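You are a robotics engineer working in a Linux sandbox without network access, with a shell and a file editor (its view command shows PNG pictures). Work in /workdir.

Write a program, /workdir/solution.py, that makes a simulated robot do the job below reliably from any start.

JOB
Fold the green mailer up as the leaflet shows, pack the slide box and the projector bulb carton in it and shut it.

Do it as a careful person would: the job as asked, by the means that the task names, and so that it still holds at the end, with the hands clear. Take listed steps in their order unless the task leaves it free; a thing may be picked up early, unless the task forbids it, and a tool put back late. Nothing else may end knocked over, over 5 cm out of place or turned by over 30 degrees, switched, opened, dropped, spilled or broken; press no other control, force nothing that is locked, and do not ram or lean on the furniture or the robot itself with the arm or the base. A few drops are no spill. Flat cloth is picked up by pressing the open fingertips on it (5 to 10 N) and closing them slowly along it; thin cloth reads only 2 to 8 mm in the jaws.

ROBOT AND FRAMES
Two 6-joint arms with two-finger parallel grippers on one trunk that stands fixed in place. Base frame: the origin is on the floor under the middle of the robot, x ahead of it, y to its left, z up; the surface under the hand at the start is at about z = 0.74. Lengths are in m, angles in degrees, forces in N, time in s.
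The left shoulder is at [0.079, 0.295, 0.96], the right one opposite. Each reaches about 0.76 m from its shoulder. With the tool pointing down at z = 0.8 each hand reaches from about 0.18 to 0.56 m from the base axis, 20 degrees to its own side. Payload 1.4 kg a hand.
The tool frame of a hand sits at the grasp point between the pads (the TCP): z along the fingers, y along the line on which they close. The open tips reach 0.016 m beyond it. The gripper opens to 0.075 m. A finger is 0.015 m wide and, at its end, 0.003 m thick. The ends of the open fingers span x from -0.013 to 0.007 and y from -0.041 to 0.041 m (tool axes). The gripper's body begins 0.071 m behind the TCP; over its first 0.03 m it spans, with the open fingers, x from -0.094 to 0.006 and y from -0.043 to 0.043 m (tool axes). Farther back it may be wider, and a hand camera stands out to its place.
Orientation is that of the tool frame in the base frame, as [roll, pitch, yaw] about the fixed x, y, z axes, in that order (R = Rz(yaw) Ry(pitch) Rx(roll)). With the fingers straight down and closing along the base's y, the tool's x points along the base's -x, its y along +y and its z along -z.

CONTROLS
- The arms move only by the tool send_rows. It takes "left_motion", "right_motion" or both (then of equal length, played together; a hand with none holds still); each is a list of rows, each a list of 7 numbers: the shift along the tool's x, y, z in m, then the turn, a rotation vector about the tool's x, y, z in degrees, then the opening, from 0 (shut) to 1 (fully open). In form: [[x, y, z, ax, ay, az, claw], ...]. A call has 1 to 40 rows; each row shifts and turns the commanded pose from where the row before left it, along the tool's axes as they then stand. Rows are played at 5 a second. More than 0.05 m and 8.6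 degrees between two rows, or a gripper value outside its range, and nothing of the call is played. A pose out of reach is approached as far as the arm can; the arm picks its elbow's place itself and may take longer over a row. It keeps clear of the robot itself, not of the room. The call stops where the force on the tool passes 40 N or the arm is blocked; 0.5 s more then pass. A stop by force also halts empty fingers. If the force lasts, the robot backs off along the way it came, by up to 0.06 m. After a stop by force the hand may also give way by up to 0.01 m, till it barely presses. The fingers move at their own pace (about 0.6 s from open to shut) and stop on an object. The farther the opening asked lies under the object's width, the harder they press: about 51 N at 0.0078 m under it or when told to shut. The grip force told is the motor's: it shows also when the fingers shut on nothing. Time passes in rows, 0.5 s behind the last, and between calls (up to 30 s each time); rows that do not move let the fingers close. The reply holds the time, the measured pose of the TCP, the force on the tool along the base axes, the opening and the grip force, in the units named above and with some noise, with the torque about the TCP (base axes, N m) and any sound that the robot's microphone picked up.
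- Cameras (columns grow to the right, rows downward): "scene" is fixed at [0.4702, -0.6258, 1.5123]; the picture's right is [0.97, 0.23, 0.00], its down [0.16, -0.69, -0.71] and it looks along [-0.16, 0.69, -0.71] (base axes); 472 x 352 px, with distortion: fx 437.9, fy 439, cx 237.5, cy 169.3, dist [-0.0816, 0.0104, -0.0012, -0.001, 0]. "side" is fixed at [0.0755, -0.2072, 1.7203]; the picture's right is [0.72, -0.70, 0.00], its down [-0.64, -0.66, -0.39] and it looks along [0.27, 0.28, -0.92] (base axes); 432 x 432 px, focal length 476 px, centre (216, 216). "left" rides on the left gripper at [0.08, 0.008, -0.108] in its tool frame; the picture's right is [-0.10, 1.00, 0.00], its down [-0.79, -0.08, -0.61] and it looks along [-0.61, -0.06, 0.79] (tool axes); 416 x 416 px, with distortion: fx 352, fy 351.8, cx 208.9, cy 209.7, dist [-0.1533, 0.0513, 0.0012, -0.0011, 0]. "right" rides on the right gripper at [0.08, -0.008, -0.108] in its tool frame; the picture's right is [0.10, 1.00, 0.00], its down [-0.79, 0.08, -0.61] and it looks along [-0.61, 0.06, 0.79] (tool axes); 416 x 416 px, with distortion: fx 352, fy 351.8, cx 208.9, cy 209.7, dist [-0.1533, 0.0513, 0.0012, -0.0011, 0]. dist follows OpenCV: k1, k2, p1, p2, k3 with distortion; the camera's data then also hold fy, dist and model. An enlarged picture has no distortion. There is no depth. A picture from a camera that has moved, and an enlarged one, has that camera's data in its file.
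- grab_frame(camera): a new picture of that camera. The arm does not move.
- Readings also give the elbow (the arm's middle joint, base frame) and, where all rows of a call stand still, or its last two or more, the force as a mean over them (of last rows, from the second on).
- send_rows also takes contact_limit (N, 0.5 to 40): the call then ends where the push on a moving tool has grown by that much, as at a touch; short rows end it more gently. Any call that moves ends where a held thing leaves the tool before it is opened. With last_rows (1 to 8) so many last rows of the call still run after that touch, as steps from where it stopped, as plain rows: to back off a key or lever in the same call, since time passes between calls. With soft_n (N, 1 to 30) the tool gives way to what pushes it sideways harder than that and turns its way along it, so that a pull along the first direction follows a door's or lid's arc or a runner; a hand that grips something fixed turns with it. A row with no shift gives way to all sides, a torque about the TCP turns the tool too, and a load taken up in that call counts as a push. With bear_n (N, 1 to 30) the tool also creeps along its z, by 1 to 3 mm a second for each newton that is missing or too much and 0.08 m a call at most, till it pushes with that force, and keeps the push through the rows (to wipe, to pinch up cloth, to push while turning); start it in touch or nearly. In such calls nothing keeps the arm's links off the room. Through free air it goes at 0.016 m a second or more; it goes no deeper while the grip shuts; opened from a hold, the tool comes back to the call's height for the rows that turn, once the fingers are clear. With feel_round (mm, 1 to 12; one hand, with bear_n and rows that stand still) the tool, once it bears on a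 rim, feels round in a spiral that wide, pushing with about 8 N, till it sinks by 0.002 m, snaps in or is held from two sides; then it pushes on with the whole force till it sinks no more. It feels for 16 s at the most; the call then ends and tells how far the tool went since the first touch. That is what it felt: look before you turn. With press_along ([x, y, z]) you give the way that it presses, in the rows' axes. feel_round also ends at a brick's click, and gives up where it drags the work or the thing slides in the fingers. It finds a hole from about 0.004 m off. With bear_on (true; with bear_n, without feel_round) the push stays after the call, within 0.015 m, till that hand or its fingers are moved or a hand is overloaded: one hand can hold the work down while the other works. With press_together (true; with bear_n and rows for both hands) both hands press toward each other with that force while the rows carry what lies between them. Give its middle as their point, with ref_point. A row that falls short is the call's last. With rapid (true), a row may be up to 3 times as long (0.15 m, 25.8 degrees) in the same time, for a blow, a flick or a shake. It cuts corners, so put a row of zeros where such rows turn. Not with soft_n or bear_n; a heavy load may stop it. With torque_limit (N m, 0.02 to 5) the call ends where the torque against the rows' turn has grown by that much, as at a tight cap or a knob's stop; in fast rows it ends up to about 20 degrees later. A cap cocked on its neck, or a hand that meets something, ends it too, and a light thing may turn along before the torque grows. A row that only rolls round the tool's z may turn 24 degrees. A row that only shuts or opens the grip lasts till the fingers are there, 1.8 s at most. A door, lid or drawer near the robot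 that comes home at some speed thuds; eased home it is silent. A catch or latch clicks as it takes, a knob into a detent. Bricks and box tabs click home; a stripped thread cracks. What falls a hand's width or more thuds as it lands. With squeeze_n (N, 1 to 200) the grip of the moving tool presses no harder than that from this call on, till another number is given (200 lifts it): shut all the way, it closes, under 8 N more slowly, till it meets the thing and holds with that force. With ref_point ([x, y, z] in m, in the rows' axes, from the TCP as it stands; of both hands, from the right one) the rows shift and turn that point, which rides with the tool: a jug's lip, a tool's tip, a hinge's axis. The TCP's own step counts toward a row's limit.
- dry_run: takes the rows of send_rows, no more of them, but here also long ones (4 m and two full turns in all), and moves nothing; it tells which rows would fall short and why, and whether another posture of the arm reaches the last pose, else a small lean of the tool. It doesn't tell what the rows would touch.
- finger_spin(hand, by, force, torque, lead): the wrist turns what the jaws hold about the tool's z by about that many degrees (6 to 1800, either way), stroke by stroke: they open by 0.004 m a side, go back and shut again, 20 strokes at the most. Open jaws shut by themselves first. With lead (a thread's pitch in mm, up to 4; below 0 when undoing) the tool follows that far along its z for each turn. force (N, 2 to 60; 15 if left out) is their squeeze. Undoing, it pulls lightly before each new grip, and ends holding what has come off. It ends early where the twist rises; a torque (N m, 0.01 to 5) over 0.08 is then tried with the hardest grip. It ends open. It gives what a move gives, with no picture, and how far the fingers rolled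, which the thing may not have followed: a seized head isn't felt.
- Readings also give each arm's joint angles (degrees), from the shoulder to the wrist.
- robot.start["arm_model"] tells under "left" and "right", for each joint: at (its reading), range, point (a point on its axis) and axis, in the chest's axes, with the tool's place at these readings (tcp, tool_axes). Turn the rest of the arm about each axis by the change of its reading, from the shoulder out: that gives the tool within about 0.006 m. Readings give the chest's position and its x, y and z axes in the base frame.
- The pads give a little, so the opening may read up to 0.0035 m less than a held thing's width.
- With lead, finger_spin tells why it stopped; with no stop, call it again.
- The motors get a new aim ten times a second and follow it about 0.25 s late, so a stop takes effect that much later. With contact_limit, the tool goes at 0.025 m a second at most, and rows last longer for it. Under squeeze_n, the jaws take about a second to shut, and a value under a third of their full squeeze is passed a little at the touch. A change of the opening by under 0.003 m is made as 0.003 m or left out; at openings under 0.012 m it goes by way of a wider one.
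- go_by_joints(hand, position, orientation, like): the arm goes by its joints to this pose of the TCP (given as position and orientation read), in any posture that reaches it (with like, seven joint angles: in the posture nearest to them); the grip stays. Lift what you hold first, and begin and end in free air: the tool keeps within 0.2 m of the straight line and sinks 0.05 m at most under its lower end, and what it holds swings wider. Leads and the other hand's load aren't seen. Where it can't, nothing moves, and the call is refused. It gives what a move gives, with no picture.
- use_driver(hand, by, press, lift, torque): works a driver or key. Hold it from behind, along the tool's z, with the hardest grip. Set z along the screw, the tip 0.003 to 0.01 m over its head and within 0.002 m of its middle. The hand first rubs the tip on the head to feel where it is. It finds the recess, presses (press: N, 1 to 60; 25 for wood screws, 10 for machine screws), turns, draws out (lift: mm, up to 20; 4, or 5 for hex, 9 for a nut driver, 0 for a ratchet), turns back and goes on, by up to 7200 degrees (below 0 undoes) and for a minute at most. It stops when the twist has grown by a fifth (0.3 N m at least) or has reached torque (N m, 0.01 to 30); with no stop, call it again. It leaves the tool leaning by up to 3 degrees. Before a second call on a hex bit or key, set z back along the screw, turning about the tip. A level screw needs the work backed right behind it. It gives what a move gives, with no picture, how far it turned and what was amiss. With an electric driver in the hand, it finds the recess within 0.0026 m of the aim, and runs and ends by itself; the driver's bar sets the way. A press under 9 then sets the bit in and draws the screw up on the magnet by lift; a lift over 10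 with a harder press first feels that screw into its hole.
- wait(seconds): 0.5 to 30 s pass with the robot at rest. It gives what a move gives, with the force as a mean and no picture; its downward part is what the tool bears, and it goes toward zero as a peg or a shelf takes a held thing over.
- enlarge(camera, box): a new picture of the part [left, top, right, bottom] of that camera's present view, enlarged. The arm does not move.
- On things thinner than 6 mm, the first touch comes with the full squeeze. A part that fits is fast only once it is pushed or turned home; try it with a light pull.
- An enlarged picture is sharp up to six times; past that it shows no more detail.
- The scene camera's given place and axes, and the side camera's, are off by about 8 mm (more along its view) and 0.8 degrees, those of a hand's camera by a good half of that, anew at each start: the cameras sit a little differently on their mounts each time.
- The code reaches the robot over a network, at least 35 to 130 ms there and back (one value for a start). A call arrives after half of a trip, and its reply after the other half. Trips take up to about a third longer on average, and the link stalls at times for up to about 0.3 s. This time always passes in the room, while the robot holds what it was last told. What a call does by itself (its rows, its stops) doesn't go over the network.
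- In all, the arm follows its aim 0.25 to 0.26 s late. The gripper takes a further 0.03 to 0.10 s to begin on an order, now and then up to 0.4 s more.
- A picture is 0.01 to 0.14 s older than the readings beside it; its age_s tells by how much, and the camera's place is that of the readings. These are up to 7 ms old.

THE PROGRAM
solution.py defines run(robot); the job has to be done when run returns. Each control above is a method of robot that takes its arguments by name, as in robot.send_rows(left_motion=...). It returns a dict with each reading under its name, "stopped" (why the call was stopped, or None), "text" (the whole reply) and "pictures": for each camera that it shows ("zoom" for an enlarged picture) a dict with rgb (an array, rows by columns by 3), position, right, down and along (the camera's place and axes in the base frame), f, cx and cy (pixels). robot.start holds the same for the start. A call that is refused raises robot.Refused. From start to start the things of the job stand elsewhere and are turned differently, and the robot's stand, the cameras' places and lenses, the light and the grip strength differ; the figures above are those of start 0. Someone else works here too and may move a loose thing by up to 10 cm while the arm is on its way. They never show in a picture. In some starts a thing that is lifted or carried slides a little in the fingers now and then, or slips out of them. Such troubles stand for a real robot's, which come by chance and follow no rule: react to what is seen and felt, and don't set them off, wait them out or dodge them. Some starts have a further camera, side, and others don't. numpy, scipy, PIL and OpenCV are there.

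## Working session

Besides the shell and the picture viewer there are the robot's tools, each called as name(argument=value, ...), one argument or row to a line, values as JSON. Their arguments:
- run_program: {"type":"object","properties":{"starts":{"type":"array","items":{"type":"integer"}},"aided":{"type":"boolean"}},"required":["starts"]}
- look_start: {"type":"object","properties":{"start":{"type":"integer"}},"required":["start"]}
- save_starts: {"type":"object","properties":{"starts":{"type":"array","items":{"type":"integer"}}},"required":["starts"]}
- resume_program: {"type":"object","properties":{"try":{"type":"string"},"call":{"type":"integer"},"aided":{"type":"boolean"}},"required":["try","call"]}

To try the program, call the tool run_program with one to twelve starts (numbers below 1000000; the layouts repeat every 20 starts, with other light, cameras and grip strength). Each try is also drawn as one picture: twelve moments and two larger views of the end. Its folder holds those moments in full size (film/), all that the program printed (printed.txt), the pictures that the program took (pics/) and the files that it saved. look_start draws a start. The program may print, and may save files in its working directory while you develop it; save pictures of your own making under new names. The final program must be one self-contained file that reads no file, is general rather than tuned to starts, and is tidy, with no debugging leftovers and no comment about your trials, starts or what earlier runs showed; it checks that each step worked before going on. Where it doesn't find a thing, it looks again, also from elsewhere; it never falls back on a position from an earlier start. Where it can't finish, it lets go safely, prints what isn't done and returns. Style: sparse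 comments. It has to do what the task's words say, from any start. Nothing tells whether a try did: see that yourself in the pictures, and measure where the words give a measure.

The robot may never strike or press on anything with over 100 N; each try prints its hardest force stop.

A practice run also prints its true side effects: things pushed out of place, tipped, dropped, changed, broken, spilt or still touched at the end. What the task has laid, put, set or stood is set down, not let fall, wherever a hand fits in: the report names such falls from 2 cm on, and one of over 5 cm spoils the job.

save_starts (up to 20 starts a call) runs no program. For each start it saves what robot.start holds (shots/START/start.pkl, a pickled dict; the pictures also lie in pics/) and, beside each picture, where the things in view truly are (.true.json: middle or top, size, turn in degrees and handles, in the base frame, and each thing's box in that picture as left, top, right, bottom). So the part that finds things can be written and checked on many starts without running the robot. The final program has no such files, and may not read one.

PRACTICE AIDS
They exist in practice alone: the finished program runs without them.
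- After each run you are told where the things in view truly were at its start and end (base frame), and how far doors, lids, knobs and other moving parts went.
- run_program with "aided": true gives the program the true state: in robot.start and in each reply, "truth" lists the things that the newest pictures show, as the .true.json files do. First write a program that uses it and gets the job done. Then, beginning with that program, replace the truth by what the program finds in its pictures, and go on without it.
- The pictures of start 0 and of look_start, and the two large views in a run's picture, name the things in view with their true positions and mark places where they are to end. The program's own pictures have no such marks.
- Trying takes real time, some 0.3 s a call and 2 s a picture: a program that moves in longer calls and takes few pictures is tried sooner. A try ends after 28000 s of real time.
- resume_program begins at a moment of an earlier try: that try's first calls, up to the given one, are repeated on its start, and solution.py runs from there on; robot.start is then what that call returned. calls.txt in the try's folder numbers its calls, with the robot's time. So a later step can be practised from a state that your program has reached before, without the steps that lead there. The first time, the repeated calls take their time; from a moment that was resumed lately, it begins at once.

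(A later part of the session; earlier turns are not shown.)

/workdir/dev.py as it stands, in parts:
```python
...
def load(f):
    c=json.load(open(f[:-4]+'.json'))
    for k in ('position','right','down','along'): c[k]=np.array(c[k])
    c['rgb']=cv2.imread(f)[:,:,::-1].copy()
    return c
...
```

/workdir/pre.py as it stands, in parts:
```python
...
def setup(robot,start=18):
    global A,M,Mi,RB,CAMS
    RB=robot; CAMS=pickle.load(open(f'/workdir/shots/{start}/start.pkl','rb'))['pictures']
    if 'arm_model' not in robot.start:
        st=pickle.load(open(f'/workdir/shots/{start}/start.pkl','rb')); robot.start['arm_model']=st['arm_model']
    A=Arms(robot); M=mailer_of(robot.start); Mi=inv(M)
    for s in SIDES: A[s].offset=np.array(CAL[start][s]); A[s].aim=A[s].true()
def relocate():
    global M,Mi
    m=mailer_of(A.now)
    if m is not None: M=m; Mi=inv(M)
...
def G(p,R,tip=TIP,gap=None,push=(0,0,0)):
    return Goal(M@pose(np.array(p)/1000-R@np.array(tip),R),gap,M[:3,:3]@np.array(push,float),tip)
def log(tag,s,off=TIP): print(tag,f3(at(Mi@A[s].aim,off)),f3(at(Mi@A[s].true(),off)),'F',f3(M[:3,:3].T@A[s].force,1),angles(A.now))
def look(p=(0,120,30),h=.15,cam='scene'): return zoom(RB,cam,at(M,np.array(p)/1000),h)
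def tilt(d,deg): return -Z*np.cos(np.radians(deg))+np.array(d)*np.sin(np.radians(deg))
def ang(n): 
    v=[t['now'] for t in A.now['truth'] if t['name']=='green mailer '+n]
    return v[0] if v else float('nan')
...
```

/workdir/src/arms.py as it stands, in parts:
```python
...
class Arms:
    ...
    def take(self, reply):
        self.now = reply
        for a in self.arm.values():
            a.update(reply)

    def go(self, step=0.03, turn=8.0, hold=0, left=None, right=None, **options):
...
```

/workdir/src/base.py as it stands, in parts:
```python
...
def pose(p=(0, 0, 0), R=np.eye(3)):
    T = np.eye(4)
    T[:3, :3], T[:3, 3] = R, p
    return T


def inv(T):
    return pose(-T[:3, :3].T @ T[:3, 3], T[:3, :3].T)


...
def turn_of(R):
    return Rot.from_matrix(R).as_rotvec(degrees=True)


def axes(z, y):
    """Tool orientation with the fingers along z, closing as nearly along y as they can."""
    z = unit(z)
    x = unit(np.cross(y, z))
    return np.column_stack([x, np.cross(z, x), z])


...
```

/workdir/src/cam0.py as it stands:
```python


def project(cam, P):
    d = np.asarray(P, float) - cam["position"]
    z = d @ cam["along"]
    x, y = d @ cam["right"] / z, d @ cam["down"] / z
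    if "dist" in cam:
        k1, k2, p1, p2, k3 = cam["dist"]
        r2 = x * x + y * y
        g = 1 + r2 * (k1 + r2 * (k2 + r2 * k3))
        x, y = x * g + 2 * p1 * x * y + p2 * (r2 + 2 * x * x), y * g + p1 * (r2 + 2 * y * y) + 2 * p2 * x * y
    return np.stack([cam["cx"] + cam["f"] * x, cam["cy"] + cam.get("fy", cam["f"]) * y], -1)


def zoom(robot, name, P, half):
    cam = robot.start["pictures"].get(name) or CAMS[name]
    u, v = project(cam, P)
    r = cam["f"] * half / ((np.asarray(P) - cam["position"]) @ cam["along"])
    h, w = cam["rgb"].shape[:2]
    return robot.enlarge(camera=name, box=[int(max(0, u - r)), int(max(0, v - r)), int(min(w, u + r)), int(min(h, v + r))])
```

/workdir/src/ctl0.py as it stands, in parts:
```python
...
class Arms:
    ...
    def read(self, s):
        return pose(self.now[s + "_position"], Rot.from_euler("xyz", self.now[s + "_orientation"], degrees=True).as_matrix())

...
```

View /workdir/v/a.png

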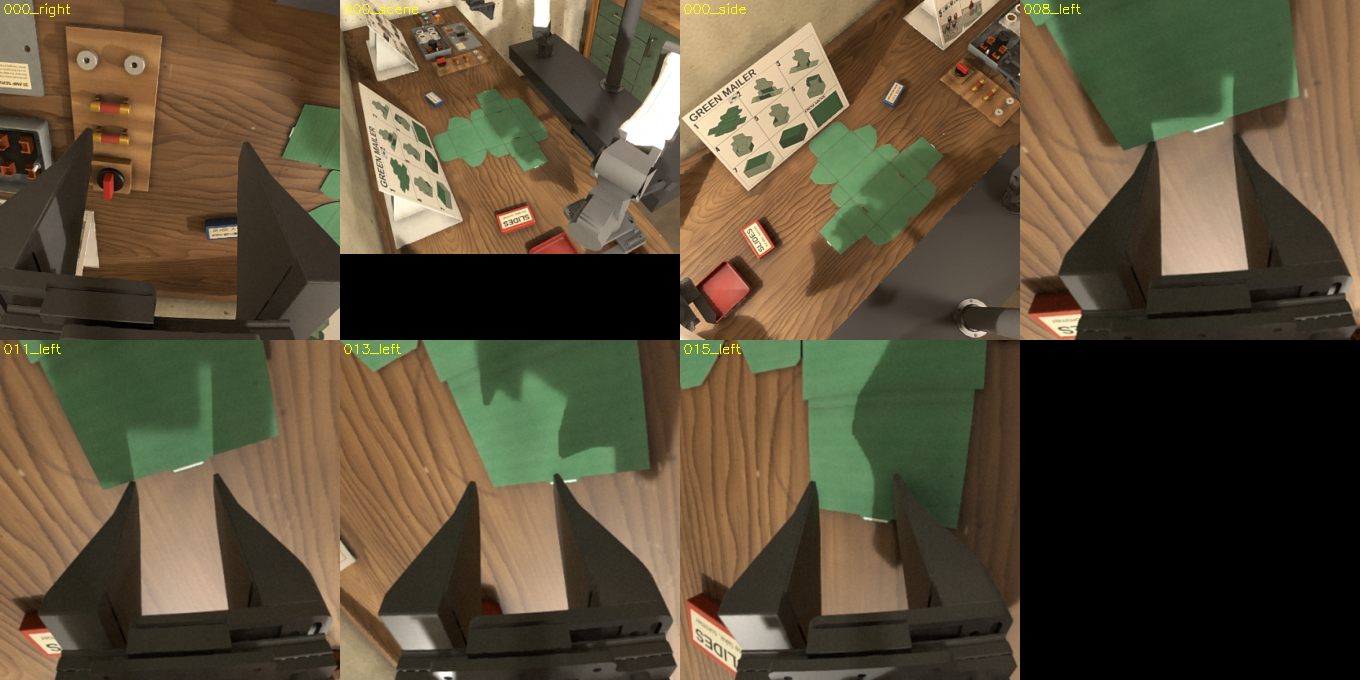

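```bash
cd /workdir; cat b.sh; cat src/base.py; cat src/model.py
```

```text
cat src/base.py src/model.py src/arms.py src/cam0.py src/aid.py pre.py exp.py > solution.py
import time

import cv2
import numpy as np
from scipy.optimize import least_squares
from scipy.spatial.transform import Rotation as Rot

X, Y, Z = np.eye(3)
SIDES = ("left", "right")


def unit(v):
    v = np.asarray(v, float)
    return v / np.linalg.norm(v)


def rot(axis, deg):
    return Rot.from_rotvec(np.radians(deg) * unit(axis)).as_matrix()


def pose(p=(0, 0, 0), R=np.eye(3)):
    T = np.eye(4)
    T[:3, :3], T[:3, 3] = R, p
    return T


def inv(T):
    return pose(-T[:3, :3].T @ T[:3, 3], T[:3, :3].T)


def at(T, p):
    return np.asarray(p, float) @ T[:3, :3].T + T[:3, 3]


def about(point, axis, deg):
    R = rot(axis, deg)
    return pose(point - R @ np.asarray(point, float), R)


def turn_of(R):
    return Rot.from_matrix(R).as_rotvec(degrees=True)


def axes(z, y):
    """Tool orientation with the fingers along z, closing as nearly along y as they can."""
    z = unit(z)
    x = unit(np.cross(y, z))
    return np.column_stack([x, np.cross(z, x), z])


def blend(A, B, s):
    R = A[:3, :3] @ Rot.from_rotvec(s * turn_of(A[:3, :3].T @ B[:3, :3]), degrees=True).as_matrix()
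    return pose(A[:3, 3] + s * (B[:3, 3] - A[:3, 3]), R)


class Kin:
    """One arm's kinematics in the base frame."""

    def __init__(self, model, chest):
        use = [0, 1, 3, 4, 5, 6]
        self.q0 = np.array(model["at"])[use]
        self.lo, self.hi = np.array(model["range"])[use].T
        self.point = at(chest, np.array(model["point"])[use])
        self.axis = np.array([unit(chest[:3, :3] @ model["axis"][i]) for i in use])
        self.cross = [np.cross(np.eye(3), a) for a in self.axis]
        R = Rot.from_matrix(np.array(model["tool_axes"]).T).as_matrix()
        self.tool = chest @ pose(model["tcp"], R)

    def chain(self, q):
        R, t, points, spins = np.eye(3), np.zeros(3), [], []
        for a, p, K, d in zip(self.axis, self.point, self.cross, np.radians(q - self.q0)):
            points.append(R @ p + t)
            spins.append(R @ a)
            J = np.eye(3) + np.sin(d) * K + (1 - np.cos(d)) * K @ K
            R, t = R @ J, t + R @ (p - J @ p)
        return pose(t, R) @ self.tool, np.array(points), np.array(spins)

    def solve(self, T, q, steps=25):
        """Joint angles near q for the pose T, and how far they miss it (m, 1 degree as 2 mm)."""
        q = np.array(q, float)
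        for _ in range(steps):
            F, points, spins = self.chain(q)
            e = np.r_[T[:3, 3] - F[:3, 3], 0.002 * turn_of(T[:3, :3] @ F[:3, :3].T)]
            if np.linalg.norm(e) < 2e-4:
                break
            J = np.vstack([np.cross(spins, F[:3, 3] - points).T, 0.1146 * spins.T])
            dq = np.degrees(J.T @ np.linalg.solve(J @ J.T + 1e-4 * np.eye(6), e))
            q = np.clip(q + dq * min(1, 25 / max(np.abs(dq).max(), 1e-9)), self.lo, self.hi)
        return q, np.linalg.norm(e)


def mm(*v):
    return np.array(v, float) / 1000


HALF = 0.0015


def blank():
    """The mailer's panels as name: (parent, hinge point, hinge axis, outline). Its x points to the lid, its y to the left."""
    def both(*half):
        return mm(*half, *[(u, -v) for u, v in half[::-1]])

    panels = {
        "base": (None, None, None, both((-51.7, 83.3), (51.7, 83.3))),
        "front": ("base", mm(-51.7, 0, 0), Y, both((-106.3, 0.1), (-109.2, 7.1), (-116.3, 10), (-116.3, 80), (-51.7, 80))),
        "back": ("base", mm(51.7, 0, 0), -Y, both((51.7, 80), (116.7, 80))),
        "lid": ("back", mm(116.7, 0, 0), -Y, both((116.7, 72), (216.5, 72))),
        "tuck": ("lid", mm(216.5, 0, 0), -Y, both((216.5, 67.5), (254.6, 67.5), (264.6, 64.8), (271.9, 57.5), (274.6, 47.5))),
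    }
    ear = [(54.8, 80), (54.8, 123.6), (58.5, 127.2), (98.7, 127.2), (113, 101.7), (113.5, 80)]
    wing = [(119.5, 72), (122, 84.3), (126.8, 96.5), (134, 106.6), (145.4, 116.7), (161.6, 128), (190, 128), (208.5, 72)]
    for side, s in (("left", 1), ("right", -1)):
        for name, parent, hinge, outline in (
                ("front ear", "front", 80, [(-u, v) for u, v in ear]),
                ("back ear", "back", 80, ear),
                ("wing", "lid", 72, wing),
                ("outer", "base", 83.3, [(-53, 83.3), (-53, 148.3), (53, 148.3), (53, 83.3)]),
                ("top", side + " outer", 148.3, [(-48.8, 148.3), (-48.7, 155.3), (48.7, 155.3), (48.8, 148.3)]),
                ("inner", side + " top", 155.3, [(-48.7, 155.3), (-46, 218.3), (46, 218.3), (48.7, 155.3)])):
            panels[side + " " + name] = (parent, mm(0, s * hinge, 0), s * X, mm(*outline) * [1, s])
    return panels


PANELS = blank()
CREASES = list(PANELS)[1:]


def panel_poses(frame, angle):
    out = {"base": frame}
    for name in CREASES:
        parent, point, axis, _ = PANELS[name]
        out[name] = out[parent] @ about(point, axis, angle[name]) if angle.get(name) else out[parent]
    return out
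```

```bash
cd /workdir; cat src/arms.py; cat src/cam0.py; cat src/aid.py; cat pre.py; cat exp.py; cat show.sh; cat mont.py
```

```text
STIFF = np.array([80.0, 80, 80, 10, 10, 10])
FLEX = np.array([0, 0.01, 0.16, 0.33, 0, 0])
FULL = 0.075


class Arm:
    """One arm: turns true poses into commands and readings into true poses."""

    def __init__(self, side, start):
        self.side = side
        self.sign = 1 if side == "left" else -1
        self.kin = Kin(start["arm_model"][side], pose(start["chest position"]))
        self.offset = np.zeros(6)
        self.mount = np.eye(4)
        self.update(start)
        self.cmd, self.aim_q = self.read, self.q
        self.aim = self.true()
        self.gap = self.opening
        self.push = np.zeros(3)

    def update(self, r):
        s = self.side
        self.read = pose(r[s + "_position"], Rot.from_euler("xyz", r[s + "_orientation"], degrees=True).as_matrix())
        self.q = self.kin.solve(self.read, np.array(r[s + "_joint angles"])[[0, 1, 3, 4, 5, 6]], 3)[0]
        self.force = np.array(r.get(s + "_mean force", r[s + "_contact_force"]))
        self.opening = r[s + "_finger_gap"]

    def torques(self, q, push):
        """Joint torques from the arm's weight, and from a push at the fingertips."""
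        F, p, a = self.kin.chain(q)
        centres = np.array([p[0], (p[1] + p[2]) / 2, (p[2] + p[3]) / 2, p[4], p[5], at(F, [-0.04, 0, -0.08])])
        weights = 9.81 * np.array([0, 1.2, 1.0, 0.5, 0.4, 0.7])
        moment = np.cumsum((weights[:, None] * centres)[::-1], 0)[::-1] - np.cumsum(weights[::-1])[::-1, None] * p
        return (a * np.cross(moment, -Z)).sum(1), np.cross(a, at(F, [0, 0, 0.012]) - p) @ push

    def true(self, q=None, offset=None):
        q = self.q if q is None else q
        return self.kin.chain(q + (self.offset if offset is None else offset) + FLEX * self.torques(q, np.zeros(3))[0])[0]

    def command(self, T, push):
        q, miss = self.kin.solve(T, self.aim_q)
        self.aim_q = q
        weight, load = self.torques(q, push)
        return self.kin.chain(q - self.offset - FLEX * (weight - load) + np.degrees(load / STIFF))[0], miss


class Goal:
    def __init__(self, T=None, gap=None, push=None, tip=(0, 0, 0)):
        self.T, self.gap, self.push, self.tip = T, gap, push, np.array(tip, float)


LOG = []


class Arms:
    def __init__(self, robot):
        self.robot = robot
        self.now = robot.start
        self.arm = {s: Arm(s, robot.start) for s in SIDES}

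    def __getitem__(self, side):
        return self.arm[side]

    def take(self, reply):
        self.now = reply
        for a in self.arm.values():
            a.update(reply)

    def go(self, step=0.03, turn=8.0, hold=0, left=None, right=None, **options):
        paths = {s: p if isinstance(p, list) else [p] for s, p in zip(SIDES, (left, right)) if p is not None}
        rows = {s: [] for s in paths}
        for k in range(max(map(len, paths.values()))):
            goals = {s: p[k] if k < len(p) else Goal() for s, p in paths.items()}
            n = 1
            for s, g in goals.items():
                if g.T is not None:
                    A = self[s].aim
                    n = max(n, np.linalg.norm(at(g.T, g.tip) - at(A, g.tip)) / step, np.linalg.norm(turn_of(A[:3, :3].T @ g.T[:3, :3])) / turn)
            n = int(np.ceil(n - 1e-6))
            for s, g in goals.items():
                a = self[s]
                tip = pose(g.tip)
                A, B = a.aim @ tip, (a.aim if g.T is None else g.T) @ tip
                gap0, gap1 = a.gap, a.gap if g.gap is None else g.gap
                push0, push1 = a.push, a.push if g.push is None else np.array(g.push, float)
                for f in np.arange(1, n + 1) / n:
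                    a.aim, a.gap, a.push = blend(A, B, f) @ inv(tip), gap0 + f * (gap1 - gap0), push0 + f * (push1 - push0)
                    C, miss = a.command(a.aim, a.push)
                    if miss > 0.002:
                        print("MISS", s, round(miss, 4), a.aim_q.round())
                    D = inv(a.cmd) @ C
                    rows[s].append([*map(float, D[:3, 3]), *map(float, turn_of(D[:3, :3])), float(np.clip(a.gap / FULL, 0, 1))])
                    a.cmd = C
        for s in rows:
            rows[s] += [[0.0] * 6 + rows[s][-1][6:]] * hold
        big = max(max(np.linalg.norm(r[:3]) / 0.049, np.linalg.norm(r[3:6]) / 8.5) for rs in rows.values() for r in rs)
        if big > 1:
            options = dict(options, rapid=True)
        for i in range(0, len(next(iter(rows.values()))), 40):
            self.take(self.robot.send_rows(**{s + "_motion": r[i:i + 40] for s, r in rows.items()}, **options))
            LOG.append(({s: self[s].cmd.copy() for s in SIDES}, {k: v for k, v in self.now.items() if k != "pictures"}))
            if "short" in self.now["text"]:
                print("SHORT", [l for l in self.now["text"].split("\n") if "short" in l])
            if self.now["stopped"]:
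                print("STOP", self.now["stopped"])
                for s in rows:
                    a = self[s]
                    a.cmd, a.aim, a.aim_q, a.push = a.read, a.true(), a.q, np.zeros(3)
                return self.now["stopped"]


def project(cam, P):
    d = np.asarray(P, float) - cam["position"]
    z = d @ cam["along"]
    x, y = d @ cam["right"] / z, d @ cam["down"] / z
    if "dist" in cam:
        k1, k2, p1, p2, k3 = cam["dist"]
        r2 = x * x + y * y
        g = 1 + r2 * (k1 + r2 * (k2 + r2 * k3))
        x, y = x * g + 2 * p1 * x * y + p2 * (r2 + 2 * x * x), y * g + p1 * (r2 + 2 * y * y) + 2 * p2 * x * y
    return np.stack([cam["cx"] + cam["f"] * x, cam["cy"] + cam.get("fy", cam["f"]) * y], -1)


def zoom(robot, name, P, half):
    cam = robot.start["pictures"].get(name) or CAMS[name]
    u, v = project(cam, P)
    r = cam["f"] * half / ((np.asarray(P) - cam["position"]) @ cam["along"])
    h, w = cam["rgb"].shape[:2]
    return robot.enlarge(camera=name, box=[int(max(0, u - r)), int(max(0, v - r)), int(min(w, u + r)), int(min(h, v + r))])


def short(n):
    n = n.replace("green mailer", "").strip()
    return "".join(w[0].upper() if w in ("left", "right") else w[:2] for w in n.split())


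def mailer_of(r):
    for t in r.get("truth", []):
        if t["name"] == "green mailer":
            ax = [x["axis"] for x in r["truth"] if x["name"].startswith("green mailer") and x["name"].endswith("outer wall")]
            yaw = t["yaw"] + 90
            return pose([*t["centre"][:2], 0.7415], rot(Z, yaw))


def angles(r):
    s = " ".join(f"{short(t['name'])}={t['now']:.0f}" for t in sorted(r.get("truth", []), key=lambda t: t["name"]) if "now" in t and t["name"].startswith("green") and abs(t["now"]) > 0.6)
    m = [t for t in r.get("truth", []) if t["name"] == "green mailer"]
    return s + (f" | {m[0]['centre']} y{m[0]['yaw']+90:.0f} t{m[0]['tilt']}" if m else "")


def f3(v, k=1000):
    return "[" + " ".join(f"{x*k:.1f}" for x in v) + "]"


import pickle
CAL={18:{'left':[0.81, 0.56, -1.57, 1.56, 4.57, -1.37],'right':[1.22, -0.5, -0.09, -1.26, 1.27, -0.28]}}
def setup(robot,start=18):
    global A,M,Mi,RB,CAMS
    RB=robot; CAMS=pickle.load(open(f'/workdir/shots/{start}/start.pkl','rb'))['pictures']
    if 'arm_model' not in robot.start:
        st=pickle.load(open(f'/workdir/shots/{start}/start.pkl','rb')); robot.start['arm_model']=st['arm_model']
    A=Arms(robot); M=mailer_of(robot.start); Mi=inv(M)
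    for s in SIDES: A[s].offset=np.array(CAL[start][s]); A[s].aim=A[s].true()
def relocate():
    global M,Mi
    m=mailer_of(A.now)
    if m is not None: M=m; Mi=inv(M)
TIP=np.array([0,0,0.016])
def G(p,R,tip=TIP,gap=None,push=(0,0,0)):
    return Goal(M@pose(np.array(p)/1000-R@np.array(tip),R),gap,M[:3,:3]@np.array(push,float),tip)
def log(tag,s,off=TIP): print(tag,f3(at(Mi@A[s].aim,off)),f3(at(Mi@A[s].true(),off)),'F',f3(M[:3,:3].T@A[s].force,1),angles(A.now))
def look(p=(0,120,30),h=.15,cam='scene'): return zoom(RB,cam,at(M,np.array(p)/1000),h)
def tilt(d,deg): return -Z*np.cos(np.radians(deg))+np.array(d)*np.sin(np.radians(deg))
def ang(n): 
    v=[t['now'] for t in A.now['truth'] if t['name']=='green mailer '+n]
    return v[0] if v else float('nan')
def run(robot):
    try: main(robot)
    finally: pickle.dump(LOG,open('log.pkl','wb'))
def main(robot):
    setup(robot)
    Rr=axes(tilt(Y,35),Y)
    gap=.04; off=np.array([.006,-gap/2-.001,.016])
    def ori(t,yaw,lean): return rot(Z,yaw)@rot(Y,-lean)@rot(X,-t)@axes(-Z,-X)
    R0=ori(0,-14,0); R1=ori(0,-14,22); R2=ori(30,20,22)
    print('x',R0@X,'B',[ (R@[0,gap,0]*1000).round(1) for R in (R0,R1,R2)])
    def mv(ps,push=(0,0,0),**k): A.go(left=[G(p,R,off,gap,push) for p,R in ps],**k)
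    A.go(left=G([30,228,100],R0,off,gap),right=G([0,-55,120],Rr,gap=0))
    A.go(right=G([0,-55,10],Rr)); A.go(right=[G([0,-55,1.5],Rr),G([0,-55,1.5],Rr,push=(0,0,-12))],step=.005,hold=2); log('hold','right')
    relocate()
    def arc(r,a): return [30,83+r*np.cos(np.radians(a)),r*np.sin(np.radians(a))]
    mv([([30,226,10],R0)]);mv([([30,226,-1.5],R0)],(0,0,-2),step=.005,hold=2); log('down','left',off)
    mv([([30,218,-1.5],R0)],(0,-4,-1.5),step=.003); log('in','left',off)
    zm=lambda:robot.grab_frame(camera='left')
    zm()
    mv([([30,216,24],R0)],(0,-3,0),step=.006); log('up','left',off); zm()
    mv([([30,216,24],R1)],(0,-3,0),turn=5); log('lean','left',off); zm()
    mv([([30,216,24],ori(15,0,22)),([30,216,24],R2)],(0,-3,0),turn=5); log('yaw','left',off); zm()
    off=off*[1,-1,1]
    for r,a in ((110,15),(100,25),(90,35),(80,45),(70,55),(60,65)):
        mv([(arc(r,a)-np.array([40,0,0]),R2)],step=.006); log(f'a{a}','left',off)
        if ang('left outer wall')<1: return
    zm()
    mv([([0,190,20],R2)]); log('back','left',off)
    A.take(robot.wait(seconds=5)); log('5s','left',off)
    look((0,120,50),.15,'side')
    R=axes(tilt(-Y,60),Y);gap=0;off=TIP
    mv([([25,190,20],R)]); 
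    for a in (50,70,90,110,130):
        mv([(arc(50,a-10),R),(arc(50,a),R)],step=.008); log(f'b{a}','left',off)
        if ang('left outer wall')<2: return
        mv([(arc(50,a-20),R),([25,140,20],R)],step=.01); log(f'  rel','left',off)
    A.take(robot.wait(seconds=10)); log('10s','left',off)
    look((0,120,50),.15,'side')
#!/bin/bash
# show.sh cols size n : montage of last n pics of last run
d=$(ls -d runs/* | tail -1); date +%T
python3 mont.py v/a.png $1 $2 $(ls $d/pics/*.png | tail -$3)
import sys,cv2,numpy as np
def mont(files,out,cols=3,size=None,label=True):
    ims=[cv2.imread(f) if isinstance(f,str) else f for f in files]
    if size:
        ims=[cv2.resize(i,None,fx=size/max(i.shape[:2]),fy=size/max(i.shape[:2]),interpolation=cv2.INTER_CUBIC if size>max(i.shape[:2]) else cv2.INTER_AREA) for i in ims]
    h=max(i.shape[0] for i in ims);w=max(i.shape[1] for i in ims)
    rows=(len(ims)+cols-1)//cols
    M=np.zeros((rows*h,cols*w,3),np.uint8)
    for k,i in enumerate(ims):
        r,c=divmod(k,cols);M[r*h:r*h+i.shape[0],c*w:c*w+i.shape[1]]=i
        if label and isinstance(files[k],str): cv2.putText(M,files[k].split('/')[-1][:-4],(c*w+3,r*h+13),0,.45,(0,255,255),1)
    cv2.imwrite(out,M)
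if __name__=='__main__':
    mont(sys.argv[4:],sys.argv[1],int(sys.argv[2]),int(sys.argv[3]) or None)
```

View /workdir/start0/pics/000_side.png

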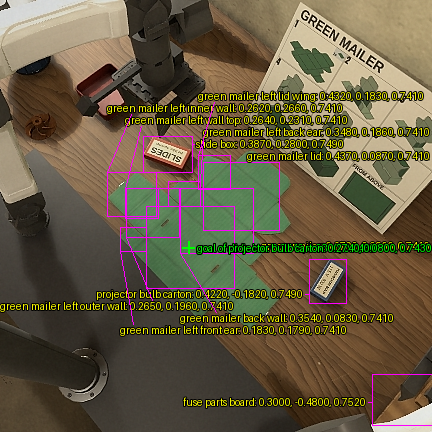

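```bash
cd /workdir; ls; ls runs; ls v | head -80; cat shots/18/pics/*side*.true.json 2>/dev/null | python3 -c "
import sys,json
d=json.load(sys.stdin)
for t in (d if isinstance(d,list) else d['truth']): print(json.dumps(t)[:330])
" | head -40
```

```text
b.sh
cal1.py
cal2.py
cal3.py
dev.py
exp.py
mont.py
pics
pre.py
runs
shots
show.sh
solution.py
src
start0
t1.py
v
002_start0
003_start0
004_start0
005_start15
006_start18
007_start18
008_start18
009_start18
010_start18
011_start15
011_start18
012_start18
a.png
b.png
c.txt
cal_011_start15.pkl
cal_011_start18.pkl
scene.png
side.pngTraceback (most recent call last):
  File "<string>", line 4, in <module>
    for t in (d if isinstance(d,list) else d['truth']): print(json.dumps(t)[:330])
                                           ~^^^^^^^^^
KeyError: 'truth'
```

```bash
cd /workdir; cat > exp.py <<'EOF'
def main(robot):
    setup(robot)
    Rr=axes(tilt(Y,35),Y)
    R=axes(tilt(X,10),Y); off=np.array([-.005,0,.016])
    print('x',R@X)
    v=35
    def arc(r,a,t=0):
        c,s=np.cos(np.radians(a)),np.sin(np.radians(a))
        return [-51.7-r*c+t*s,v,r*s+t*c]
    def F(a,n,t):
        c,s=np.cos(np.radians(a)),np.sin(np.radians(a))
        return (n*c+t*s,0,-n*s+t*c)
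    A.go(left=G([-124,v,100],R,off,0),right=G([10,-25,120],Rr,gap=0))
    A.go(right=G([10,-25,10],Rr)); A.go(right=[G([10,-25,1.5],Rr),G([10,-25,1.5],Rr,push=(0,0,-20))],step=.005,hold=2); log('hold','right')
    relocate()
    A.go(left=G([-124,v,10],R,off)); A.go(left=G([-124,v,0.4],R,off,push=(0,0,-3)),step=.005,hold=2); log('down','left',off)
    A.go(left=[G([-116,v,0.4],R,off,push=(2,0,-3)),G([-116,v,0.4],R,off,push=(9,0,-3))],step=.003,hold=2); log('in','left',off)
    look((-80,0,20),.12)
    for a in (10,20,30,40,50,60):
        A.go(left=[G(arc(64.6,b),R,off,push=F(b,9+b/8,min(b/8,4))) for b in (a-5,a)],step=.004); log(f'a{a}','left',off)
        if ang('front wall')<a-25: break
    look((-80,0,20),.12)
    A.go(left=G(arc(80,a),R,off),step=.01); log('off','left',off)
    A.take(robot.wait(seconds=5)); log('5s','left',off)
    look((-80,0,20),.12)
EOF
sh b.sh
```

```text
(no output)
```

run_program(
  starts=[18],
  aided=true,
)

```text
start 18: the program ran to its end; ended at 22 s after 14 calls; force stops 0; side effects: ml box is still touched; picture: runs/013_start18/film.png
truly, at the start (base frame, m): green mailer middle [0.336, -0.103, 0.741], turned -91.0 degrees; slide box middle [0.49, 0.253, 0.749], turned -8.0 degrees; green mailer inside top [0.34, -0.103, 0.743], turned -91.0 degrees; projector bulb carton middle [0.543, -0.367, 0.749], turned -74.0 degrees; pump strainer middle [0.375, 0.65, 0.904], turned -90.0 degrees; pump housing middle [0.384, 0.642, 0.869], turned -90.0 degrees; pump gasket middle [0.375, 0.65, 0.841], turned -90.0 degrees; scrap tray middle [0.45, 0.415, 0.754], turned -90.0 degrees; worn impeller middle [0.27, 0.46, 0.753], turned -90.0 degrees; pump motor middle [0.375, 0.65, 0.828], turned -90.0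 degrees; knurled panel nut middle [0.26, -0.551, 0.755], turned -90.0 degrees; knurled panel nut middle [0.26, -0.609, 0.755], turned -90.0 degrees; cartridge fuse middle [0.321, -0.58, 0.761], turned -90.0 degrees; cartridge fuse middle [0.369, -0.58, 0.761], turned -90.0 degrees; fuse parts board middle [0.35, -0.58, 0.752], turned -90.0 degrees; main plug middle [0.44, -0.58, 0.772], turned -90.0 degrees
truly, at the end (base frame, m): green mailer middle [0.336, -0.103, 0.741], turned -91.0 degrees; slide box middle [0.49, 0.253, 0.749], turned -8.0 degrees; green mailer inside top [0.34, -0.103, 0.743], turned -91.0 degrees; projector bulb carton middle [0.543, -0.367, 0.749], turned -74.0 degrees; green mailer right outer wall middle [0.334, -0.219, 0.741], turned to 0.0 degrees (shut 90.0, open 0.0); green mailer back wall middle [0.42, -0.105, 0.741], turned to 0.0 degrees (shut 90.0, open 0.0); green mailer right back ear middle [0.417, -0.207, 0.741], turned to 0.0 degrees (shut 90.0, open 0.0); green mailer front wall middle [0.252, -0.102, 0.741], turned to 0.0 degrees (shut 90.0, open 0.0); green mailer left front ear middle [0.255, 0.001, 0.742], turned to -0.0 degrees (shut 90.0, open 0.0); green mailer right front ear middle [0.252, -0.204, 0.742], turned to 0.0 degrees (shut 90.0, open 0.0); green mailer right wall top middle [0.333, -0.255, 0.742], turned to -0.0 degrees (shut 90.0, open 0.0); green mailer right inner wall middle [0.333, -0.29, 0.742], turned to -0.0 degrees (shut 90.0, open 0.0); green mailer left outer wall middle [0.338, 0.013, 0.741], turned to 0.0 degrees (shut 90.0, open 0.0); green mailer left back ear middle [0.42, -0.002, 0.742], turned to 0.0 degrees (shut 90.0, open 0.0); green mailer lid middle [0.503, -0.106, 0.742], turned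 to -0.0 degrees (shut 90.0, open 0.0); green mailer right lid wing middle [0.5, -0.202, 0.741], turned to 0.0 degrees (shut 90.0, open 0.0)
truly, parts that move: green mailer front wall turns from 90 (shut) to 0 (open) degrees: 0 at the start, 0 to 0 on the way, 0 at the end; green mailer left front ear turns from 90 (shut) to 0 (open) degrees: -0 at the start, -0 to -0 on the way, -0 at the end; green mailer right outer wall turns from 90 (shut) to 0 (open) degrees: -0 at the start, -0 to -0 on the way, 0 at the end; green mailer back wall turns from 90 (shut) to 0 (open) degrees: -0 at the start, -0 to -0 on the way, 0 at the end; green mailer right back ear turns from 90 (shut) to 0 (open) degrees: 0 at the start, 0 to 0 on the way, 0 at the end; green mailer right front ear turns from 90 (shut) to 0 (open) degrees: -0 at the start, -0 to -0 on the way, 0 at the end; green mailer right wall top turns from 90 (shut) to 0 (open) degrees: -0 at the start, -0 to -0 on the way, -0 at the end; green mailer left outer wall turns from 90 (shut) to 0 (open) degrees: -0 at the start, -0 to -0 on the way, 0 at the end
x [-0.98480775  0.         -0.17364818]
hold [10.0 -25.0 1.5] [9.7 -30.7 -1.7] F [1.1 -0.4 19.9]  | [0.336, -0.103, 0.741] y-1 t0
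SHORT ["left hand out of reach, approached as far as the arm can: row 1 (row 1: the arm would meet the robot's body; short by 0.004 m and 0.0 degrees)"]
down [-124.0 35.0 0.4] [-124.8 33.1 13.6] F [0.7 -4.7 3.0]  | [0.336, -0.103, 0.741] y-1 t0
SHORT ["left hand out of reach, approached as far as the arm can: row 1 (row 1: the arm would meet the robot's body; short by 0.006 m and 1.0 degrees)"]
in [-116.0 35.0 0.4] [-125.3 32.9 13.5] F [-0.1 0.9 2.5]  | [0.336, -0.103, 0.741] y-1 t0
a10 [-115.3 35.0 11.2] [-112.4 30.0 19.8] F [-0.5 0.2 -0.8]  | [0.336, -0.103, 0.741] y-1 t0
a20 [-112.4 35.0 22.1] [-99.1 29.2 28.1] F [0.2 0.2 -0.3]  | [0.336, -0.103, 0.741] y-1 t0
a30 [-107.6 35.0 32.3] [-87.1 30.4 34.6] F [-2.3 4.4 -0.4]  | [0.336, -0.103, 0.741] y-1 t0
SHORT ["left hand out of reach, approached as far as the arm can: row 2 (row 2: the arm would meet the robot's body; short by 0.021 m and 4.0 degrees)"]
off [-121.0 35.0 40.0] [-152.9 42.8 45.0] F [-0.8 0.3 -0.9]  | [0.336, -0.103, 0.741] y-1 t0
5s [-121.0 35.0 40.0] [-153.0 42.2 45.1] F [0.2 -0.5 -0.4]  | [0.336, -0.103, 0.741] y-1 t0
```

View /workdir/runs/013_start18/film.png

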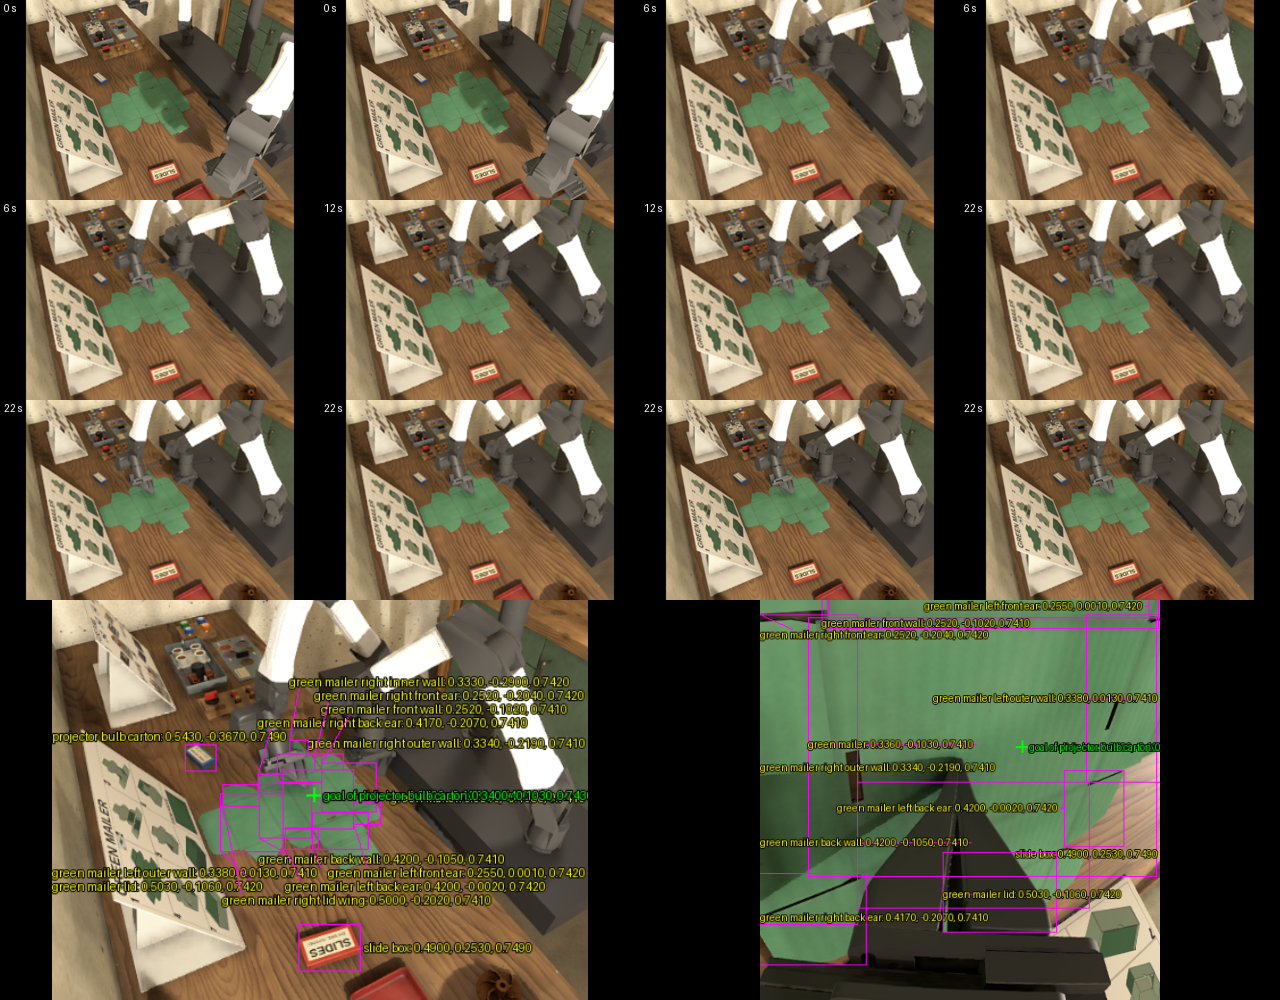

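```bash
cd /workdir; python3 - <<'EOF'
s=open('exp.py').read()
s=s.replace("R=axes(tilt(X,10),Y); off=np.array([-.005,0,.016])","R=axes(tilt(X,15),X); off=np.array([0,.0025,.016])")
open('exp.py','w').write(s)
EOF
sh b.sh
```

```text
(no output)
```

run_program(
  starts=[18],
  aided=true,
)

```text
start 18: the program ran to its end; ended at 23 s after 14 calls; force stops 0; side effects: ml box is still touched; picture: runs/014_start18/film.png
truly, at the start (base frame, m): green mailer middle [0.336, -0.103, 0.741], turned -91.0 degrees; slide box middle [0.49, 0.253, 0.749], turned -8.0 degrees; green mailer inside top [0.34, -0.103, 0.743], turned -91.0 degrees; projector bulb carton middle [0.543, -0.367, 0.749], turned -74.0 degrees; pump strainer middle [0.375, 0.65, 0.904], turned -90.0 degrees; pump housing middle [0.384, 0.642, 0.869], turned -90.0 degrees; pump gasket middle [0.375, 0.65, 0.841], turned -90.0 degrees; scrap tray middle [0.45, 0.415, 0.754], turned -90.0 degrees; worn impeller middle [0.27, 0.46, 0.753], turned -90.0 degrees; pump motor middle [0.375, 0.65, 0.828], turned -90.0 degrees; knurled panel nut middle [0.26, -0.551, 0.755], turned -90.0 degrees; knurled panel nut middle [0.26, -0.609, 0.755], turned -90.0 degrees; cartridge fuse middle [0.321, -0.58, 0.761], turned -90.0 degrees; cartridge fuse middle [0.369, -0.58, 0.761], turned -90.0 degrees; fuse parts board middle [0.35, -0.58, 0.752], turned -90.0 degrees; main plug middle [0.44, -0.58, 0.772], turned -90.0 degrees
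truly, at the end (base frame, m): green mailer middle [0.336, -0.103, 0.741], turned -91.0 degrees; slide box middle [0.49, 0.253, 0.749], turned -8.0 degrees; green mailer inside top [0.34, -0.103, 0.743], turned -91.0 degrees; projector bulb carton middle [0.543, -0.367, 0.749], turned -74.0 degrees; green mailer right outer wall middle [0.334, -0.219, 0.741], turned to 0.0 degrees (shut 90.0, open 0.0); green mailer back wall middle [0.42, -0.105, 0.741], turned to 0.0 degrees (shut 90.0, open 0.0); green mailer right back ear middle [0.417, -0.207, 0.741], turned to 0.0 degrees (shut 90.0, open 0.0); green mailer front wall middle [0.252, -0.102, 0.741], turned to 0.0 degrees (shut 90.0, open 0.0); green mailer right front ear middle [0.252, -0.204, 0.742], turned to 0.0 degrees (shut 90.0, open 0.0); green mailer right wall top middle [0.333, -0.255, 0.742], turned to -0.0 degrees (shut 90.0, open 0.0); green mailer left front ear middle [0.255, 0.001, 0.742], turned to -0.0 degrees (shut 90.0, open 0.0); green mailer right inner wall middle [0.333, -0.29, 0.742], turned to -0.0 degrees (shut 90.0, open 0.0); green mailer left outer wall middle [0.338, 0.013, 0.741], turned to 0.0 degrees (shut 90.0, open 0.0); green mailer left back ear middle [0.42, -0.002, 0.742], turned to 0.0 degrees (shut 90.0, open 0.0); green mailer lid middle [0.503, -0.106, 0.742], turned to -0.0 degrees (shut 90.0, open 0.0); green mailer right lid wing middle [0.5, -0.202, 0.741], turned to 0.0 degrees (shut 90.0, open 0.0)
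truly, parts that move: green mailer front wall turns from 90 (shut) to 0 (open) degrees: 0 at the start, 0 to 0 on the way, 0 at the end; green mailer left front ear turns from 90 (shut) to 0 (open) degrees: -0 at the start, -0 to -0 on the way, -0 at the end; green mailer right outer wall turns from 90 (shut) to 0 (open) degrees: -0 at the start, -0 to -0 on the way, 0 at the end; green mailer back wall turns from 90 (shut) to 0 (open) degrees: -0 at the start, -0 to -0 on the way, 0 at the end; green mailer right back ear turns from 90 (shut) to 0 (open) degrees: 0 at the start, 0 to 0 on the way, 0 at the end; green mailer right front ear turns from 90 (shut) to 0 (open) degrees: -0 at the start, -0 to -0 on the way, 0 at the end; green mailer right wall top turns from 90 (shut) to 0 (open) degrees: -0 at the start, -0 to -0 on the way, -0 at the end; green mailer left outer wall turns from 90 (shut) to 0 (open) degrees: -0 at the start, -0 to -0 on the way, 0 at the end
x [0. 1. 0.]
hold [10.0 -25.0 1.5] [9.8 -28.9 -1.9] F [0.4 -0.2 20.1]  | [0.336, -0.103, 0.741] y-1 t0
SHORT ["left hand out of reach, approached as far as the arm can: row 2 (row 2: the arm would meet the robot's body; short by 0.013 m and 0.0 degrees)"]
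SHORT ["left hand out of reach, approached as far as the arm can: row 1 (row 1: the arm would meet the robot's body; short by 0.009 m and 1.0 degrees)"]
down [-124.0 35.0 0.4] [-125.3 35.7 54.4] F [-0.4 0.8 0.1]  | [0.336, -0.103, 0.741] y-1 t0
in [-116.0 35.0 0.4] [-72.6 30.0 68.6] F [-0.5 1.9 -0.3]  | [0.336, -0.103, 0.741] y-1 t0
a10 [-115.3 35.0 11.2] [-61.8 27.2 84.6] F [-0.2 0.1 0.5]  | [0.336, -0.103, 0.741] y-1 t0
a20 [-112.4 35.0 22.1] [-54.1 28.5 95.3] F [0.5 -0.7 -0.3]  | [0.336, -0.103, 0.741] y-1 t0
a30 [-107.6 35.0 32.3] [-44.9 28.4 103.8] F [0.3 0.6 -0.7]  | [0.336, -0.103, 0.741] y-1 t0
off [-121.0 35.0 40.0] [-116.8 30.9 97.7] F [1.6 -4.3 -1.1]  | [0.336, -0.103, 0.741] y-1 t0
5s [-121.0 35.0 40.0] [-116.5 31.2 97.4] F [0.4 -1.4 -0.2]  | [0.336, -0.103, 0.741] y-1 t0
```

```bash
cd /workdir; cat > exp.py <<'EOF'
def rows_for(C,Ts):
    out=[]
    for T in Ts:
        D=inv(C)@T; out.append([*map(float,D[:3,3]),*map(float,turn_of(D[:3,:3])),0.0]); C=T
    return out
def main(robot):
    setup(robot)
    a=A['left']
    R=axes(-Z,Y)
    Ts=[pose([.35,0,.9],R),pose([.35,0,.76],R)]+[pose([x,0,.76],R) for x in np.arange(.33,.05,-.02)]
    r=robot.dry_run(left_motion=rows_for(a.cmd,Ts))
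    print({k:v for k,v in r.items() if k not in('truth','pictures')})
    print(robot.start['arm_model']['left'])
EOF
sh b.sh
```

```text
(no output)
```

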